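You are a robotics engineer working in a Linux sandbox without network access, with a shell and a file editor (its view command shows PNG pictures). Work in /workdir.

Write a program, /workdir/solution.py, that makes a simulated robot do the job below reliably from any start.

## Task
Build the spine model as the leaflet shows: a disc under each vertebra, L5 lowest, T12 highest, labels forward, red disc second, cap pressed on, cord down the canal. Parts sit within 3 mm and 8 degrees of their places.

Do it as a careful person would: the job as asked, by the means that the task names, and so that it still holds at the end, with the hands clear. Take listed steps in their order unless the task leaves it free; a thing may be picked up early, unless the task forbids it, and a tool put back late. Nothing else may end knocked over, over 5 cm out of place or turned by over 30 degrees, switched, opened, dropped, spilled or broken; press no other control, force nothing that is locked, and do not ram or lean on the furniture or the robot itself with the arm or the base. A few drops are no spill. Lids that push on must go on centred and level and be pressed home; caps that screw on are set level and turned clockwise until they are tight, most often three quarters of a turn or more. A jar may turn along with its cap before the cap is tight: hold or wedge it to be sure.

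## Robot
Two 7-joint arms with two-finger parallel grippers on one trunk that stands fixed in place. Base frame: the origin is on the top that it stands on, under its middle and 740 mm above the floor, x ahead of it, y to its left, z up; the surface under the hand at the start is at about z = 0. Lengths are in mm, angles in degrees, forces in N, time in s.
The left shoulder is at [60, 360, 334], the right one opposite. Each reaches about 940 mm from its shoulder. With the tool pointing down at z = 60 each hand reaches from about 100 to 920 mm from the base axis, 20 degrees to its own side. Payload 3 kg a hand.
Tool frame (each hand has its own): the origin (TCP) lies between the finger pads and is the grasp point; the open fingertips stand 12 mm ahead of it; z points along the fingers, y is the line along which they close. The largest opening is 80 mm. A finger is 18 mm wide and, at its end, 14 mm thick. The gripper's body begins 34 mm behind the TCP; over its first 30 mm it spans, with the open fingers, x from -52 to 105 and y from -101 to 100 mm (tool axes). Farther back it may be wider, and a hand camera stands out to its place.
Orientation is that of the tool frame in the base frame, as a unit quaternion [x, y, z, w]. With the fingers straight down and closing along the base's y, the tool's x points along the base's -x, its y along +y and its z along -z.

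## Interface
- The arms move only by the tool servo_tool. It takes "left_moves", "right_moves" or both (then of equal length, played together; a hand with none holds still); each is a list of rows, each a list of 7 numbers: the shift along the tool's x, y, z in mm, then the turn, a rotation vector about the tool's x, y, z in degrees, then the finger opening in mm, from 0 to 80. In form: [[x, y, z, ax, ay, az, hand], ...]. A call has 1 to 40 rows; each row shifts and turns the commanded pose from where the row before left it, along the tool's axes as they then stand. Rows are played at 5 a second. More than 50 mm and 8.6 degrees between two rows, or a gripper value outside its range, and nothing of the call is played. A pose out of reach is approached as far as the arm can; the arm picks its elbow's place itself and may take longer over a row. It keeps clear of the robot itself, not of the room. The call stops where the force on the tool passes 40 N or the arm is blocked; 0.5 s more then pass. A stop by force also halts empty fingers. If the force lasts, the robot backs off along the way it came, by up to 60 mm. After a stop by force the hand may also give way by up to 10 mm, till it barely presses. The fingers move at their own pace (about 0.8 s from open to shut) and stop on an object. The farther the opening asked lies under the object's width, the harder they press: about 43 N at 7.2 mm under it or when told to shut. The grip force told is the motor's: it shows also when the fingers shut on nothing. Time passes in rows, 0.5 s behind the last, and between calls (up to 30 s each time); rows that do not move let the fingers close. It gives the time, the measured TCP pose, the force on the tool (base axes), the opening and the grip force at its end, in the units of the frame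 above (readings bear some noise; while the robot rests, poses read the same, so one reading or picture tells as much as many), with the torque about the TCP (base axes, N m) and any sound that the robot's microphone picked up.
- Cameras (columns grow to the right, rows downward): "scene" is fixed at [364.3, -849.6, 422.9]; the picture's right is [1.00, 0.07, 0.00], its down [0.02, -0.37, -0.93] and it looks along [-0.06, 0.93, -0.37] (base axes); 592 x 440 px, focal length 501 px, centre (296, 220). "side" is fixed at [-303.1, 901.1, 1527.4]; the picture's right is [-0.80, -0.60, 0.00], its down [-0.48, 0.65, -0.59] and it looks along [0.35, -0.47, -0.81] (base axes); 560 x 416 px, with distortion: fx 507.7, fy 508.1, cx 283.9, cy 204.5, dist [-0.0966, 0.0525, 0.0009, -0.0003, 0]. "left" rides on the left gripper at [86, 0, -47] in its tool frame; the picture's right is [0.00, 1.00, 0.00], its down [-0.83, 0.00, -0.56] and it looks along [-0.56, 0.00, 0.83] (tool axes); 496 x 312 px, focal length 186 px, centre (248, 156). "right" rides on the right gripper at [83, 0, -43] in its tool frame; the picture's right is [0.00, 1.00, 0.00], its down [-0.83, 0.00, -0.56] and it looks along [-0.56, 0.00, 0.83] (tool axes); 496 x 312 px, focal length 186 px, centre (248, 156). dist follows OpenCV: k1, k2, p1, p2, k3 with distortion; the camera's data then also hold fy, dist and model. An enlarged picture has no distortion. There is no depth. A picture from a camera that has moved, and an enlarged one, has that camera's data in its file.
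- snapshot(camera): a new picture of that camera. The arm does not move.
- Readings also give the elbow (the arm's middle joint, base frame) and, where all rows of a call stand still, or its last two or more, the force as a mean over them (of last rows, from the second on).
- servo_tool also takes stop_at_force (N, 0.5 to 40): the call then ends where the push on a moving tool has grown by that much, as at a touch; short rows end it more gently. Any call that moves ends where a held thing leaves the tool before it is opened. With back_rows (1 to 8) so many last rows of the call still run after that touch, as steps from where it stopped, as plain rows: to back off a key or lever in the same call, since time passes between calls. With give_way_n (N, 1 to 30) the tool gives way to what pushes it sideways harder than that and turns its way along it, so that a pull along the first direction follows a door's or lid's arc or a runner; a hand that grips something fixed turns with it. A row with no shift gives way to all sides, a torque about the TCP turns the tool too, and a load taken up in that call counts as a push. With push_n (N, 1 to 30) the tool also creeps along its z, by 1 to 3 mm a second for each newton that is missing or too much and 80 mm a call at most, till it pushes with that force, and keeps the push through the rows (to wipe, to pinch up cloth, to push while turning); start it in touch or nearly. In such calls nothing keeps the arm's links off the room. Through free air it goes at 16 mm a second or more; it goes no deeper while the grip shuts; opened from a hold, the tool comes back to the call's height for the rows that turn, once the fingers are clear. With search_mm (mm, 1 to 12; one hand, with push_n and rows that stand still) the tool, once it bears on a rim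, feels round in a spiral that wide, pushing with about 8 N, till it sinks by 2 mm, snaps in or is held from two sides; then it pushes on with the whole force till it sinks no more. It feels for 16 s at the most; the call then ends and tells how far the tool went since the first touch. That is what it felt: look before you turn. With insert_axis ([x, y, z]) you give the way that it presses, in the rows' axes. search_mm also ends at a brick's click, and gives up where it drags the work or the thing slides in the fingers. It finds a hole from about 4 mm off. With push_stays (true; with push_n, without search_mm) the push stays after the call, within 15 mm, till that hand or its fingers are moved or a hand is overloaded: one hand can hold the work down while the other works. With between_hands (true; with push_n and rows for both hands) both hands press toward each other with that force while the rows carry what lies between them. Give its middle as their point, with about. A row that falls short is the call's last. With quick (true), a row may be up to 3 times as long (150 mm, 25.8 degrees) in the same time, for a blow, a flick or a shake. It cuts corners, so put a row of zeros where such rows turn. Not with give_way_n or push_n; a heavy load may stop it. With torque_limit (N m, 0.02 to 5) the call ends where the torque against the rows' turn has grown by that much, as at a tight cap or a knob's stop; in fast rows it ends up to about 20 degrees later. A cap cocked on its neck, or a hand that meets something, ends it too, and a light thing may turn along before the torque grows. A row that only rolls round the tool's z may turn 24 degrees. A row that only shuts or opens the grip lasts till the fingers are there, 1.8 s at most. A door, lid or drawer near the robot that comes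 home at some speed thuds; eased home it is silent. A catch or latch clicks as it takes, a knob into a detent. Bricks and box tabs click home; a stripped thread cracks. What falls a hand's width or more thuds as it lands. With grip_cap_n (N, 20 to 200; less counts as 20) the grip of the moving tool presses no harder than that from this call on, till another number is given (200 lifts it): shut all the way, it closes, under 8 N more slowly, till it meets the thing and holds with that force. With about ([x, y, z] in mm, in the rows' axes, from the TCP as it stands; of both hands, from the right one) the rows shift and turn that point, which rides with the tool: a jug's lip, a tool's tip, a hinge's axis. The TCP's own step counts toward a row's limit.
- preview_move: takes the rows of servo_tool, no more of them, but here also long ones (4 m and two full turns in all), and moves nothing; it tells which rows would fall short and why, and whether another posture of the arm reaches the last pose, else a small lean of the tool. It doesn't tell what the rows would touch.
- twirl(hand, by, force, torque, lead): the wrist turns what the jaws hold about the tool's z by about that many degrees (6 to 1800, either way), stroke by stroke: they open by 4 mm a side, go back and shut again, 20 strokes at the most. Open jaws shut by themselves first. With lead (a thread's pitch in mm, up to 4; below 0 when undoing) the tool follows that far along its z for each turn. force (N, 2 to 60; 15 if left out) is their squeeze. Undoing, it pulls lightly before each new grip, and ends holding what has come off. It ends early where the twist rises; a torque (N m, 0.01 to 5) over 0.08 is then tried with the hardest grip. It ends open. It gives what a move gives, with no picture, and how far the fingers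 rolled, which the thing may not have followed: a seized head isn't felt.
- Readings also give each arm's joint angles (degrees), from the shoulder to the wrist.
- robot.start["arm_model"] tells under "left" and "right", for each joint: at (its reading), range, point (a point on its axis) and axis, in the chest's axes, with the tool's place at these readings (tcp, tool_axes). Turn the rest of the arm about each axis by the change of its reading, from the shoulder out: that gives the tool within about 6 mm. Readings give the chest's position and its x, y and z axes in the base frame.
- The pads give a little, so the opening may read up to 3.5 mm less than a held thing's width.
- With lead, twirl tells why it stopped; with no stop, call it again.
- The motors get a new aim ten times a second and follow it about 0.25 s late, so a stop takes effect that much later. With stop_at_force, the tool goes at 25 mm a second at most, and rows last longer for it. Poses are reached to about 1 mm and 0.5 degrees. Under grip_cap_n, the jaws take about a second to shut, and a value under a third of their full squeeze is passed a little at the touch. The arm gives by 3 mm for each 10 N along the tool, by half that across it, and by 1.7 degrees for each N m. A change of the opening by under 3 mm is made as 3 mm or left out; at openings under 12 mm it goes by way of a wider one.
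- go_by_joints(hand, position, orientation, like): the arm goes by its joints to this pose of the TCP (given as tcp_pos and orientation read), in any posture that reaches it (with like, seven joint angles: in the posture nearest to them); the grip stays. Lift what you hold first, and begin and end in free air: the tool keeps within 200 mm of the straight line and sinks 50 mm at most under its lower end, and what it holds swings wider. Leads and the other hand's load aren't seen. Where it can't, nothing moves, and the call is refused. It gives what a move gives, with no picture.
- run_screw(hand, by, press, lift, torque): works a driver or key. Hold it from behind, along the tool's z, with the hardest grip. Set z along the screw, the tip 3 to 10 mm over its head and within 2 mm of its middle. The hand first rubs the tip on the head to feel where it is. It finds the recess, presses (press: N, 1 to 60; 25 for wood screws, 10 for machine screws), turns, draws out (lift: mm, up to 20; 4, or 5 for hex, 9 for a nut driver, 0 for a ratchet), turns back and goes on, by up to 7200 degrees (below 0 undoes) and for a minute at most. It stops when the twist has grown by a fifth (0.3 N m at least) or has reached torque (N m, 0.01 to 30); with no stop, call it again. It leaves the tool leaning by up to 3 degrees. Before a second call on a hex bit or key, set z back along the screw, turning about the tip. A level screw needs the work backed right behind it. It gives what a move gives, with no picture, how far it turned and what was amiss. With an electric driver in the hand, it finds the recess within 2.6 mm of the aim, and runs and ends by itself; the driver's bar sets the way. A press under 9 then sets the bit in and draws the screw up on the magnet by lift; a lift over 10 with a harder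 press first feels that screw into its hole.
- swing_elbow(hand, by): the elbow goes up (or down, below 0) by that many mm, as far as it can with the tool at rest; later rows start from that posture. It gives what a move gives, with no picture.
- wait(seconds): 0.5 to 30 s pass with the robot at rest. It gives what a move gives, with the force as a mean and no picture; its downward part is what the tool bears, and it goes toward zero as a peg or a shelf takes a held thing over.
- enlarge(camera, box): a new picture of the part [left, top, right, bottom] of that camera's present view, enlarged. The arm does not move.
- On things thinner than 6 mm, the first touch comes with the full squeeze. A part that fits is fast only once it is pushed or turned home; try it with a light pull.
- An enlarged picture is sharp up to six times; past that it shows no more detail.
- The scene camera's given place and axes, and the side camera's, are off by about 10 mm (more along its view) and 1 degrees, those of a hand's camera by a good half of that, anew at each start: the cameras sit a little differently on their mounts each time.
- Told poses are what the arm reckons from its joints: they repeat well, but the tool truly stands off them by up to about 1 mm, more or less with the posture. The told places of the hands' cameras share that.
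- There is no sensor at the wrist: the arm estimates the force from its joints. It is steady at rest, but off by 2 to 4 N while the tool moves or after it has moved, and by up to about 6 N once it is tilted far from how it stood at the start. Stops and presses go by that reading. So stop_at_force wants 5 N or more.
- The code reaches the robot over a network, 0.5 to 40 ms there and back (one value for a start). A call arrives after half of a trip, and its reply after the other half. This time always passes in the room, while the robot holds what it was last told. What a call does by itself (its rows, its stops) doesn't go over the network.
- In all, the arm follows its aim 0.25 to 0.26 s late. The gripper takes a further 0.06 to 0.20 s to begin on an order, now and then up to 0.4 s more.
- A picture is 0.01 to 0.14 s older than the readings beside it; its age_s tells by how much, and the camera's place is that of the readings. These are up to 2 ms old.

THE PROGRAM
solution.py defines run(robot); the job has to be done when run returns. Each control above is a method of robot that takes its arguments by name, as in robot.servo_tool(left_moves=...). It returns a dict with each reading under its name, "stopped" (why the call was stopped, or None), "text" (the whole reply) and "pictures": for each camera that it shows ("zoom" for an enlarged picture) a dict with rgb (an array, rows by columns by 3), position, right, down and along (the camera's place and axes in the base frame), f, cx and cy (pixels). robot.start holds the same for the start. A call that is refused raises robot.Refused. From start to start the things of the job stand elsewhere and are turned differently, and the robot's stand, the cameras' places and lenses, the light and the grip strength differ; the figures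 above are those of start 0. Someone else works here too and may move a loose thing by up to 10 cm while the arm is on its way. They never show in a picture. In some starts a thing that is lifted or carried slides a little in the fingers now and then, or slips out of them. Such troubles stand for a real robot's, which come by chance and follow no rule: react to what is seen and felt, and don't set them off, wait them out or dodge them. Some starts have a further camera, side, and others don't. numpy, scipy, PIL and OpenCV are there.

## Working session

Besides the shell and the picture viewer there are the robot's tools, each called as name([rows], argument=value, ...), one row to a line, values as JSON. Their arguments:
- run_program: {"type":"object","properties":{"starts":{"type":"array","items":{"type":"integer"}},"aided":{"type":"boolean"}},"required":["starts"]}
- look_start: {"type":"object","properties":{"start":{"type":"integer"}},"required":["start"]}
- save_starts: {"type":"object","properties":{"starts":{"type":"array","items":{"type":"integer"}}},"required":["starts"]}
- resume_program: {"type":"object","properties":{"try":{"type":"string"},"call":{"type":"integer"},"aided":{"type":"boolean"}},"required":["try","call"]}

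Start 0 reads:
t: 0.0
left_tcp_pos: [575.8, 385.9, 368.7]
left_orientation: [0.0, 1.0, 0.0, -0.001]
left_ft_force: [-0.1, 0.2, -0.1]
left_wrist_torque: [-0.02, -0.03, 0.01]
left_grip_width: 79.9
left_grip_force: 0.2
left_joint angles: [-3.6, -6.8, 0.7, 120.9, 0.1, 65.9, -3.0]
left_elbow: [104.1, 362.2, 657.9]
right_tcp_pos: [511.9, -184.4, 314.2]
right_orientation: [-0.001, 1.0, 0.0, 0.001]
right_ft_force: [0.0, 0.0, 0.0]
right_wrist_torque: [0.02, 0.02, 0.0]
right_grip_width: 79.9
right_grip_force: 0.1
right_joint angles: [15.6, -9.6, 5.5, 132.3, 1.0, 57.2, 20.3]
right_elbow: [84.9, -345.0, 658.9]
chest position: [0.0, 0.0, 334.1]
chest axes: [[1.0, 0.0, 0.0], [0.0, 1.0, 0.0], [0.0, 0.0, 1.0]]
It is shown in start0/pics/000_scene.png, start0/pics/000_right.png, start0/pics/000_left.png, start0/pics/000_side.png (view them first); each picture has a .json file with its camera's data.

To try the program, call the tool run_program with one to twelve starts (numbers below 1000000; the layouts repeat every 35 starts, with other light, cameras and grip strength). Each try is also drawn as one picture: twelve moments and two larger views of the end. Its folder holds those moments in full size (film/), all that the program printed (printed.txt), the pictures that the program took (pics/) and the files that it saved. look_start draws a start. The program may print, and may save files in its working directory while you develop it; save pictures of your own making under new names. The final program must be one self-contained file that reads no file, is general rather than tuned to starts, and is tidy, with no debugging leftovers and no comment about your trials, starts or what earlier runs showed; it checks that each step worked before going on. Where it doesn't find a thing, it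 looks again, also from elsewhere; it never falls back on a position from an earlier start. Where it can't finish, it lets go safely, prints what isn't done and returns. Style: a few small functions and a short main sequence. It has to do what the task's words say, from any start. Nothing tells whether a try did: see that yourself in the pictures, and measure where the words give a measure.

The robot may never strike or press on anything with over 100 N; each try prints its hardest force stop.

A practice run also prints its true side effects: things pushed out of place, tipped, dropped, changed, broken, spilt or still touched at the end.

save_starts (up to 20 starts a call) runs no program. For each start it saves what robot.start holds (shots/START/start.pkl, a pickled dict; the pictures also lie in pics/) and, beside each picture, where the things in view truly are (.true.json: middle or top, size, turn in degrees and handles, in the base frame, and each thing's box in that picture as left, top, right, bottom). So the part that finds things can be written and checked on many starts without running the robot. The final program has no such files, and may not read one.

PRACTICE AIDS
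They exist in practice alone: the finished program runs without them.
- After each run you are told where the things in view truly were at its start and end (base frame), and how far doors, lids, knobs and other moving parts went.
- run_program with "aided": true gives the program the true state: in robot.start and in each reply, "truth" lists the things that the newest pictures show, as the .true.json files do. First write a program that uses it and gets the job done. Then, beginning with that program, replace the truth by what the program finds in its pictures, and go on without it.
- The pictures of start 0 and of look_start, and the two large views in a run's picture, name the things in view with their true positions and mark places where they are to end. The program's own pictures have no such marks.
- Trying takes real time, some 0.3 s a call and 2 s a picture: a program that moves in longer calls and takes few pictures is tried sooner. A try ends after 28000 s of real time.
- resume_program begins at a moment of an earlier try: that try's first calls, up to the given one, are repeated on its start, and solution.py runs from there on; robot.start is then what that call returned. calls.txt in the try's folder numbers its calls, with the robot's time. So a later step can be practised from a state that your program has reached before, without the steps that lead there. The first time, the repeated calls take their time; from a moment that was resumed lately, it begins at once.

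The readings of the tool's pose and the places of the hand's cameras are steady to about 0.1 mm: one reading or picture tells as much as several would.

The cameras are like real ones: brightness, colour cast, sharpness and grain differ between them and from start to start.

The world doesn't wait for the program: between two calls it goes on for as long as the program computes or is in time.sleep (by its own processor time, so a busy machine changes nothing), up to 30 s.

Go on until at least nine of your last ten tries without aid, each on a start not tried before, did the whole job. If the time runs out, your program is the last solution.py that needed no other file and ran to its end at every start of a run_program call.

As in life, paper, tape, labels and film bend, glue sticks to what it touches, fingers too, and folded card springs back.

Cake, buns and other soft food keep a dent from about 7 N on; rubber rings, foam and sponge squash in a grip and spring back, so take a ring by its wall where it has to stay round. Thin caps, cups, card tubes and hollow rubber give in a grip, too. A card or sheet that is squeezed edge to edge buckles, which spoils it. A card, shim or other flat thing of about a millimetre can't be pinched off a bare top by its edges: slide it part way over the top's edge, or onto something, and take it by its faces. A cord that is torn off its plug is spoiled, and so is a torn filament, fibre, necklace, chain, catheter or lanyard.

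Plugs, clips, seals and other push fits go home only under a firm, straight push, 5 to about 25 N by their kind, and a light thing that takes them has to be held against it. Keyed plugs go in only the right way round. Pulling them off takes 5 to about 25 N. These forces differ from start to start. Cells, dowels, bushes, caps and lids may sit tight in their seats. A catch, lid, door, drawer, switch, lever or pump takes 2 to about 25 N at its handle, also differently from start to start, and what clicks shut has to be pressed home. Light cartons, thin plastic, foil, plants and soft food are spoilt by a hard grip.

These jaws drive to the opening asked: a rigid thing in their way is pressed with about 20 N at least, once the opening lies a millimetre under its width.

```bash
cd /workdir; ls -laR . | head -50; cat start0/pics/*.json; nproc; python3 -c "import cv2,scipy,numpy,sys;print(cv2.__version__,scipy.__version__,numpy.__version__,sys.version)"
```

```text
.:
total 16
drwxr-xr-x  4 agent agent 4096 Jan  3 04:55 .
drwxr-xr-x 22 root  root  4096 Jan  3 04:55 ..
drwxr-xr-x  2 agent agent 4096 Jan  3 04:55 pics
drwxr-xr-x  3 agent agent 4096 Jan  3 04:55 start0

./pics:
total 8
drwxr-xr-x 2 agent agent 4096 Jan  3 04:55 .
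drwxr-xr-x 4 agent agent 4096 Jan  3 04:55 ..

./start0:
total 12
drwxr-xr-x 3 agent agent 4096 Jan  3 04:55 .
drwxr-xr-x 4 agent agent 4096 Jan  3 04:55 ..
drwxr-xr-x 2 agent agent 4096 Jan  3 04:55 pics

./start0/pics:
total 1224
drwxr-xr-x 2 agent agent   4096 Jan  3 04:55 .
drwxr-xr-x 3 agent agent   4096 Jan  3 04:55 ..
-rw-r--r-- 1 agent agent    192 Jan  1  1970 000_left.json
-rw-r--r-- 1 agent agent 227159 Jan  1  1970 000_left.png
-rw-r--r-- 1 agent agent    192 Jan  1  1970 000_right.json
-rw-r--r-- 1 agent agent 221225 Jan  1  1970 000_right.png
-rw-r--r-- 1 agent agent    195 Jan  1  1970 000_scene.json
-rw-r--r-- 1 agent agent 403995 Jan  1  1970 000_scene.png
-rw-r--r-- 1 agent agent    276 Jan  1  1970 000_side.json
-rw-r--r-- 1 agent agent 365018 Jan  1  1970 000_side.png
{"position": [489.6, 386.9, 414.6], "right": [-0.0015, 1.0, 0.0012], "down": [0.8276, 0.0006, 0.5613], "along": [0.5613, 0.0019, -0.8276], "f": 186.1, "cx": 248.0, "cy": 156.0, "age_s": 0.041}{"position": [428.3, -184.5, 356.8], "right": [-0.0044, 1.0, 0.001], "down": [0.8261, 0.0031, 0.5636], "along": [0.5635, 0.0033, -0.8261], "f": 186.1, "cx": 248.0, "cy": 156.0, "age_s": 0.047}{"position": [364.3, -849.6, 422.9], "right": [0.9978, 0.0659, 0.0], "down": [0.0243, -0.3676, -0.9297], "along": [-0.0613, 0.9277, -0.3684], "f": 501.3, "cx": 296.0, "cy": 220.0, "age_s": 0.036}{"position": [-303.1, 901.1, 1527.4], "right": [-0.8031, -0.5958, 0.0], "down": [-0.4828, 0.6507, -0.586], "along": [0.3492, -0.4706, -0.8103], "f": 507.7, "cx": 283.9, "cy": 204.5, "fy": 508.1, "dist": [-0.0966, 0.0525, 0.0009, -0.0003, 0], "model": "radial", "age_s": 0.018}2
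4.12.0 1.16.1 2.3.5 3.13.15 (main, Aug  5 2026, 12:25:43) [GCC 15.3.0]
```

View /workdir/start0/pics/000_scene.png

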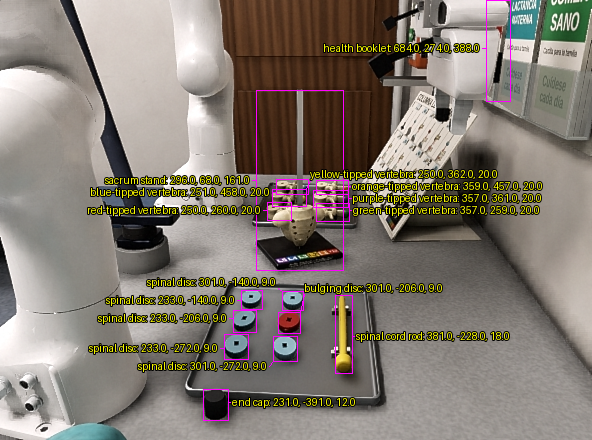

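View /workdir/start0/pics/000_right.png

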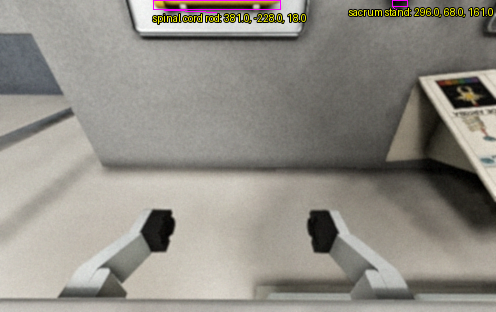

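View /workdir/start0/pics/000_left.png

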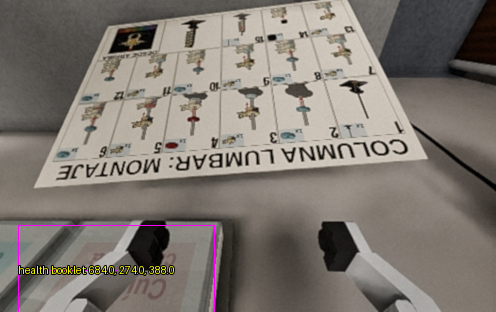

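View /workdir/start0/pics/000_side.png

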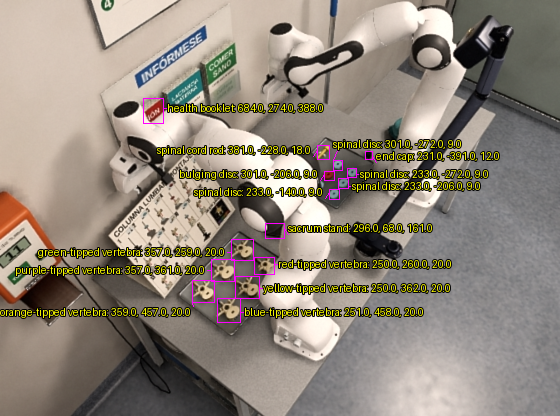

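save_starts(starts=[0,1,2,3,4,5,6,7,8,9,10,11,12,13,14,15,16,17,18,19])

```text
shots/0: start.pkl, pics/000_scene.true.json, pics/000_right.true.json, pics/000_left.true.json, pics/000_side.true.json
shots/1: start.pkl, pics/000_scene.true.json, pics/000_right.true.json, pics/000_left.true.json, pics/000_side.true.json
shots/2: start.pkl, pics/000_scene.true.json, pics/000_right.true.json, pics/000_left.true.json, pics/000_side.true.json
shots/3: start.pkl, pics/000_scene.true.json, pics/000_right.true.json, pics/000_left.true.json, pics/000_side.true.json
shots/4: start.pkl, pics/000_scene.true.json, pics/000_right.true.json, pics/000_left.true.json, pics/000_side.true.json
shots/5: start.pkl, pics/000_scene.true.json, pics/000_right.true.json, pics/000_left.true.json, pics/000_side.true.json
shots/6: start.pkl, pics/000_scene.true.json, pics/000_right.true.json, pics/000_left.true.json, pics/000_side.true.json
shots/7: start.pkl, pics/000_scene.true.json, pics/000_right.true.json, pics/000_left.true.json, pics/000_side.true.json
shots/8: start.pkl, pics/000_scene.true.json, pics/000_right.true.json, pics/000_left.true.json, pics/000_side.true.json
shots/9: start.pkl, pics/000_scene.true.json, pics/000_right.true.json, pics/000_left.true.json, pics/000_side.true.json
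shots/10: start.pkl, pics/000_scene.true.json, pics/000_right.true.json, pics/000_left.true.json, pics/000_side.true.json
shots/11: start.pkl, pics/000_scene.true.json, pics/000_right.true.json, pics/000_left.true.json, pics/000_side.true.json
shots/12: start.pkl, pics/000_scene.true.json, pics/000_right.true.json, pics/000_left.true.json, pics/000_side.true.json
shots/13: start.pkl, pics/000_scene.true.json, pics/000_right.true.json, pics/000_left.true.json, pics/000_side.true.json
shots/14: start.pkl, pics/000_scene.true.json, pics/000_right.true.json, pics/000_left.true.json, pics/000_side.true.json
shots/15: start.pkl, pics/000_scene.true.json, pics/000_right.true.json, pics/000_left.true.json, pics/000_side.true.json
shots/16: start.pkl, pics/000_scene.true.json, pics/000_right.true.json, pics/000_left.true.json, pics/000_side.true.json
shots/17: start.pkl, pics/000_scene.true.json, pics/000_right.true.json, pics/000_left.true.json, pics/000_side.true.json
shots/18: start.pkl, pics/000_scene.true.json, pics/000_right.true.json, pics/000_left.true.json, pics/000_side.true.json
shots/19: start.pkl, pics/000_scene.true.json, pics/000_right.true.json, pics/000_left.true.json, pics/000_side.true.json
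```

look_start(start=1)

```text
t: 0.0
left_tcp_pos: [492.2, 245.1, 323.2]
left_orientation: [-0.001, 1.0, 0.0, 0.0]
left_ft_force: [-0.3, 0.1, 0.0]
left_wrist_torque: [-0.01, -0.03, 0.01]
left_grip_width: 80.0
left_grip_force: 0.0
left_joint angles: [7.0, -16.8, 7.5, 138.1, 2.6, 58.5, 12.9]
left_elbow: [46.0, 351.0, 660.1]
right_tcp_pos: [494.7, -159.9, 373.2]
right_orientation: [0.001, 1.0, 0.0, 0.0]
right_ft_force: [0.0, 0.0, 0.0]
right_wrist_torque: [0.0, 0.0, 0.0]
right_grip_width: 80.0
right_grip_force: 0.1
right_joint angles: [17.0, -13.7, 7.2, 127.5, 1.9, 66.1, 23.3]
right_elbow: [60.9, -349.0, 659.9]
chest position: [-0.1, -0.0, 333.9]
chest axes: [[1.0, 0.0, 0.0], [0.0, 1.0, 0.0], [0.0, 0.0, 1.0]]
pictures: runs/002_start1/pics/000_scene.png, runs/002_start1/pics/000_right.png, runs/002_start1/pics/000_left.png, runs/002_start1/pics/000_side.png
```

```bash
cd /workdir; ls shots/0 shots/0/pics; cat shots/0/pics/000_scene.true.json; echo; cat shots/0/pics/000_left.true.json; python3 -c "
import pickle
s=pickle.load(open('shots/0/start.pkl','rb'))
for k,v in s.items():
    if k=='pictures':
        for c,p in v.items(): print(c,{a:(b if a!='rgb' else b.shape) for a,b in p.items()})
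    else: print(k,repr(v))
"
```

```text
shots/0:
pics
start.pkl

shots/0/pics:
000_left.json
000_left.png
000_left.true.json
000_right.json
000_right.png
000_right.true.json
000_scene.json
000_scene.png
000_scene.true.json
000_side.json
000_side.png
000_side.true.json
{"time_s": 0.0, "things": [{"name": "sacrum stand", "centre": [296.0, 68.0, 161.0], "size": [140.0, 130.0, 321.0], "yaw": 27.0, "tilt": 0, "foot_top_z": [0.0, 321.0], "box": [256, 90, 343, 270]}, {"name": "spinal disc", "centre": [233.0, -272.0, 9.0], "size": [46.0, 33.0, 10.0], "yaw": -81.0, "tilt": 0, "foot_top_z": [4.0, 14.0], "box": [224, 334, 248, 359]}, {"name": "purple-tipped vertebra", "centre": [357.0, 361.0, 20.0], "size": [86.0, 87.0, 31.0], "yaw": -85.0, "tilt": 0, "foot_top_z": [4.0, 35.0], "box": [313, 190, 348, 207]}, {"name": "bulging disc", "centre": [301.0, -206.0, 9.0], "size": [46.0, 33.0, 10.0], "yaw": -96.0, "tilt": 0, "foot_top_z": [4.0, 14.0], "box": [278, 312, 300, 333]}, {"name": "blue-tipped vertebra", "centre": [251.0, 458.0, 20.0], "size": [88.0, 86.0, 31.0], "yaw": -94.0, "tilt": 0, "foot_top_z": [4.0, 35.0], "box": [276, 179, 308, 194]}, {"name": "spinal disc", "centre": [233.0, -140.0, 9.0], "size": [46.0, 33.0, 10.0], "yaw": -86.0, "tilt": 0, "foot_top_z": [4.0, 14.0], "box": [241, 290, 262, 309]}, {"name": "green-tipped vertebra", "centre": [357.0, 259.0, 20.0], "size": [94.0, 86.0, 31.0], "yaw": -90.0, "tilt": 0, "foot_top_z": [4.0, 35.0], "box": [316, 203, 349, 221]}, {"name": "spinal disc", "centre": [301.0, -272.0, 9.0], "size": [46.0, 33.0, 10.0], "yaw": -81.0, "tilt": 0, "foot_top_z": [4.0, 14.0], "box": [273, 336, 297, 361]}, {"name": "yellow-tipped vertebra", "centre": [250.0, 362.0, 20.0], "size": [86.0, 85.0, 31.0], "yaw": -85.0, "tilt": 0, "foot_top_z": [4.0, 35.0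], "box": [272, 189, 306, 206]}, {"name": "spinal disc", "centre": [233.0, -206.0, 9.0], "size": [46.0, 33.0, 10.0], "yaw": -96.0, "tilt": 0, "foot_top_z": [4.0, 14.0], "box": [233, 310, 256, 332]}, {"name": "orange-tipped vertebra", "centre": [359.0, 457.0, 20.0], "size": [78.0, 85.0, 31.0], "yaw": -94.0, "tilt": 0, "foot_top_z": [4.0, 35.0], "box": [316, 180, 348, 194]}, {"name": "spinal disc", "centre": [301.0, -140.0, 9.0], "size": [46.0, 33.0, 10.0], "yaw": -86.0, "tilt": 0, "foot_top_z": [4.0, 14.0], "box": [282, 291, 303, 310]}, {"name": "red-tipped vertebra", "centre": [250.0, 260.0, 20.0], "size": [62.0, 84.0, 31.0], "yaw": -90.0, "tilt": 0, "foot_top_z": [4.0, 35.0], "box": [267, 202, 291, 220]}, {"name": "spinal cord rod", "centre": [381.0, -228.0, 18.0], "size": [21.0, 21.0, 186.0], "yaw": 180.0, "tilt": 90, "foot_top_z": [5.0, 31.0], "box": [335, 295, 352, 373]}, {"name": "end cap", "centre": [231.0, -391.0, 12.0], "size": [27.0, 27.0, 24.0], "yaw": -87.0, "tilt": 0, "foot_top_z": [0.0, 24.0], "box": [203, 389, 228, 420]}, {"name": "health booklet", "centre": [684.0, 274.0, 388.0], "size": [148.0, 7.0, 210.0], "yaw": -90.0, "tilt": 0, "foot_top_z": [283.0, 493.0], "box": [486, 0, 510, 101]}]}
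{"time_s": 0.0, "things": [{"name": "sacrum stand", "centre": [296.0, 68.0, 161.0], "size": [140.0, 130.0, 321.0], "yaw": 27.0, "tilt": 0, "foot_top_z": [0.0, 321.0]}, {"name": "spinal disc", "centre": [233.0, -272.0, 9.0], "size": [46.0, 33.0, 10.0], "yaw": -81.0, "tilt": 0, "foot_top_z": [4.0, 14.0]}, {"name": "purple-tipped vertebra", "centre": [357.0, 361.0, 20.0], "size": [86.0, 87.0, 31.0], "yaw": -85.0, "tilt": 0, "foot_top_z": [4.0, 35.0]}, {"name": "bulging disc", "centre": [301.0, -206.0, 9.0], "size": [46.0, 33.0, 10.0], "yaw": -96.0, "tilt": 0, "foot_top_z": [4.0, 14.0]}, {"name": "blue-tipped vertebra", "centre": [251.0, 458.0, 20.0], "size": [88.0, 86.0, 31.0], "yaw": -94.0, "tilt": 0, "foot_top_z": [4.0, 35.0]}, {"name": "spinal disc", "centre": [233.0, -140.0, 9.0], "size": [46.0, 33.0, 10.0], "yaw": -86.0, "tilt": 0, "foot_top_z": [4.0, 14.0]}, {"name": "green-tipped vertebra", "centre": [357.0, 259.0, 20.0], "size": [94.0, 86.0, 31.0], "yaw": -90.0, "tilt": 0, "foot_top_z": [4.0, 35.0]}, {"name": "spinal disc", "centre": [301.0, -272.0, 9.0], "size": [46.0, 33.0, 10.0], "yaw": -81.0, "tilt": 0, "foot_top_z": [4.0, 14.0]}, {"name": "yellow-tipped vertebra", "centre": [250.0, 362.0, 20.0], "size": [86.0, 85.0, 31.0], "yaw": -85.0, "tilt": 0, "foot_top_z": [4.0, 35.0]}, {"name": "spinal disc", "centre": [233.0, -206.0, 9.0], "size": [46.0, 33.0, 10.0], "yaw": -96.0, "tilt": 0, "foot_top_z": [4.0, 14.0]}, {"name": "orange-tipped vertebra", "centre": [359.0, 457.0, 20.0], "size": [78.0, 85.0, 31.0], "yaw": -94.0, "tilt": 0, "foot_top_z": [4.0, 35.0]}, {"name": "spinal disc", "centre": [301.0, -140.0, 9.0], "size": [46.0, 33.0, 10.0], "yaw": -86.0, "tilt": 0, "foot_top_z": [4.0, 14.0]}, {"name": "red-tipped vertebra", "centre": [250.0, 260.0, 20.0], "size": [62.0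, 84.0, 31.0], "yaw": -90.0, "tilt": 0, "foot_top_z": [4.0, 35.0]}, {"name": "spinal cord rod", "centre": [381.0, -228.0, 18.0], "size": [21.0, 21.0, 186.0], "yaw": 180.0, "tilt": 90, "foot_top_z": [5.0, 31.0]}, {"name": "end cap", "centre": [231.0, -391.0, 12.0], "size": [27.0, 27.0, 24.0], "yaw": -87.0, "tilt": 0, "foot_top_z": [0.0, 24.0]}, {"name": "health booklet", "centre": [684.0, 274.0, 388.0], "size": [148.0, 7.0, 210.0], "yaw": -90.0, "tilt": 0, "foot_top_z": [283.0, 493.0], "box": [18, 225, 214, 312]}]}stopped None
text 't: 0.0\nleft_tcp_pos: [575.8, 385.9, 368.7]\nleft_orientation: [0.0, 1.0, 0.0, -0.001]\nleft_ft_force: [-0.1, 0.2, -0.1]\nleft_wrist_torque: [-0.02, -0.03, 0.01]\nleft_grip_width: 79.9\nleft_grip_force: 0.2\nleft_joint angles: [-3.6, -6.8, 0.7, 120.9, 0.1, 65.9, -3.0]\nleft_elbow: [104.1, 362.2, 657.9]\nright_tcp_pos: [511.9, -184.4, 314.2]\nright_orientation: [-0.001, 1.0, 0.0, 0.001]\nright_ft_force: [0.0, 0.0, 0.0]\nright_wrist_torque: [0.02, 0.02, 0.0]\nright_grip_width: 79.9\nright_grip_force: 0.1\nright_joint angles: [15.6, -9.6, 5.5, 132.3, 1.0, 57.2, 20.3]\nright_elbow: [84.9, -345.0, 658.9]\nchest position: [0.0, 0.0, 334.1]\nchest axes: [[1.0, 0.0, 0.0], [0.0, 1.0, 0.0], [0.0, 0.0, 1.0]]'
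t 0.0
left_tcp_pos [575.8, 385.9, 368.7]
left_orientation [0.0, 1.0, 0.0, -0.001]
left_ft_force [-0.1, 0.2, -0.1]
left_wrist_torque [-0.02, -0.03, 0.01]
left_grip_width 79.9
left_grip_force 0.2
left_joint angles [-3.6, -6.8, 0.7, 120.9, 0.1, 65.9, -3.0]
left_elbow [104.1, 362.2, 657.9]
right_tcp_pos [511.9, -184.4, 314.2]
right_orientation [-0.001, 1.0, 0.0, 0.001]
right_ft_force [0.0, 0.0, 0.0]
right_wrist_torque [0.02, 0.02, 0.0]
right_grip_width 79.9
right_grip_force 0.1
right_joint angles [15.6, -9.6, 5.5, 132.3, 1.0, 57.2, 20.3]
right_elbow [84.9, -345.0, 658.9]
chest position [0.0, 0.0, 334.1]
chest axes [[1.0, 0.0, 0.0], [0.0, 1.0, 0.0], [0.0, 0.0, 1.0]]
scene {'position': array([ 364.3, -849.6,  422.9]), 'right': array([0.9978, 0.0659, 0.    ]), 'down': array([ 0.0243, -0.3676, -0.9297]), 'along': array([-0.0613,  0.9277, -0.3684]), 'f': 501.3, 'cx': 296.0, 'cy': 220.0, 'age_s': 0.036, 'rgb': (440, 592, 3)}
right {'position': array([ 428.3, -184.5,  356.8]), 'right': array([-0.0044,  1.    ,  0.001 ]), 'down': array([0.8261, 0.0031, 0.5636]), 'along': array([ 0.5635,  0.0033, -0.8261]), 'f': 186.1, 'cx': 248.0, 'cy': 156.0, 'age_s': 0.047, 'rgb': (312, 496, 3)}
left {'position': array([489.6, 386.9, 414.6]), 'right': array([-0.0015,  1.    ,  0.0012]), 'down': array([8.276e-01, 6.000e-04, 5.613e-01]), 'along': array([ 0.5613,  0.0019, -0.8276]), 'f': 186.1, 'cx': 248.0, 'cy': 156.0, 'age_s': 0.041, 'rgb': (312, 496, 3)}
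side {'position': array([-303.1,  901.1, 1527.4]), 'right': array([-0.8031, -0.5958,  0.    ]), 'down': array([-0.4828,  0.6507, -0.586 ]), 'along': array([ 0.3492, -0.4706, -0.8103]), 'f': 507.7, 'cx': 283.9, 'cy': 204.5, 'fy': 508.1, 'dist': array([-0.0966,  0.0525,  0.0009, -0.0003,  0.    ]), 'model': 'radial', 'age_s': 0.018, 'rgb': (416, 560, 3)}
arm_model {'left': {'at': [-3.6, -6.81, 0.7, 120.94, 0.1, 65.92, -2.98], 'range': [[-164.0, 164.0], [-99.0, 99.0], [-164.0, 164.0], [6.0, 174.0], [-164.0, 164.0], [-33.0, 179.0], [-209.0, 119.0]], 'point': [[60.0, 360.0, 0.0], [60.0, 360.0, 0.0], [22.6, 357.6, 313.8], [104.4, 361.8, 323.6], [488.1, 381.4, 241.9], [488.1, 381.4, 241.9], [575.9, 385.9, 134.8]], 'axis': [[0.0, 0.0, -1.0], [-0.0628, 0.998, 0.0], [0.1183, 0.0074, -0.993], [-0.0508, 0.9987, 0.0014], [-0.9114, -0.0469, 0.4089], [-0.0515, 0.9987, -0.0001], [0.001, 0.0002, 1.0]], 'slides': [False, False, False, False, False, False, False], 'tcp': [575.8, 385.9, 34.8], 'tool_axes': [[-1.0, 0.0005, 0.001], [0.0005, 1.0, -0.0002], [-0.001, -0.0002, -1.0]]}, 'right': {'at': [15.59, -9.61, 5.5, 132.31, 1.0, 57.17, 20.33], 'range': [[-164.0, 164.0], [-99.0, 99.0], [-164.0, 164.0], [6.0, 174.0], [-164.0, 164.0], [-33.0, 179.0], [-209.0, 119.0]], 'point': [[60.0, -360.0, 0.0], [60.0, -360.0, 0.0], [9.2, -374.2, 311.6], [85.0, -344.8, 325.3], [429.0, -215.1, 187.1], [429.0, -215.1, 187.1], [511.7, -184.4, 80.2]], 'axis': [[0.0, 0.0, 1.0], [-0.2687, 0.9632, 0.0], [-0.1609, -0.0449, 0.986], [-0.3585, 0.9334, -0.016], [0.7883, 0.2935, -0.5407], [-0.3497, 0.9369, -0.0013], [0.002, -0.0006, -1.0]], 'slides': [False, False, False, False, False, False, False], 'tcp': [511.9, -184.4, -19.8], 'tool_axes': [[-1.0, -0.0024, -0.002], [-0.0024, 1.0, -0.0006], [0.002, -0.0006, -1.0]]}}
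```

View /workdir/runs/002_start1/pics/000_scene.png

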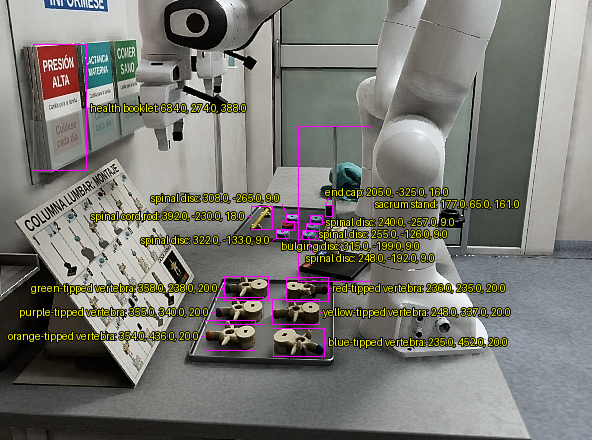

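save_starts(starts=[20,21,22,23,24,25,26,27,28,29,30,31,32,33,34])

```text
shots/20: start.pkl, pics/000_scene.true.json, pics/000_right.true.json, pics/000_left.true.json, pics/000_side.true.json
shots/21: start.pkl, pics/000_scene.true.json, pics/000_right.true.json, pics/000_left.true.json, pics/000_side.true.json
shots/22: start.pkl, pics/000_scene.true.json, pics/000_right.true.json, pics/000_left.true.json, pics/000_side.true.json
shots/23: start.pkl, pics/000_scene.true.json, pics/000_right.true.json, pics/000_left.true.json, pics/000_side.true.json
shots/24: start.pkl, pics/000_scene.true.json, pics/000_right.true.json, pics/000_left.true.json, pics/000_side.true.json
shots/25: start.pkl, pics/000_scene.true.json, pics/000_right.true.json, pics/000_left.true.json, pics/000_side.true.json
shots/26: start.pkl, pics/000_scene.true.json, pics/000_right.true.json, pics/000_left.true.json, pics/000_side.true.json
shots/27: start.pkl, pics/000_scene.true.json, pics/000_right.true.json, pics/000_left.true.json, pics/000_side.true.json
shots/28: start.pkl, pics/000_scene.true.json, pics/000_right.true.json, pics/000_left.true.json, pics/000_side.true.json
shots/29: start.pkl, pics/000_scene.true.json, pics/000_right.true.json, pics/000_left.true.json, pics/000_side.true.json
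shots/30: start.pkl, pics/000_scene.true.json, pics/000_right.true.json, pics/000_left.true.json, pics/000_side.true.json
shots/31: start.pkl, pics/000_scene.true.json, pics/000_right.true.json, pics/000_left.true.json, pics/000_side.true.json
shots/32: start.pkl, pics/000_scene.true.json, pics/000_right.true.json, pics/000_left.true.json, pics/000_side.true.json
shots/33: start.pkl, pics/000_scene.true.json, pics/000_right.true.json, pics/000_left.true.json, pics/000_side.true.json
shots/34: start.pkl, pics/000_scene.true.json, pics/000_right.true.json, pics/000_left.true.json, pics/000_side.true.json
```

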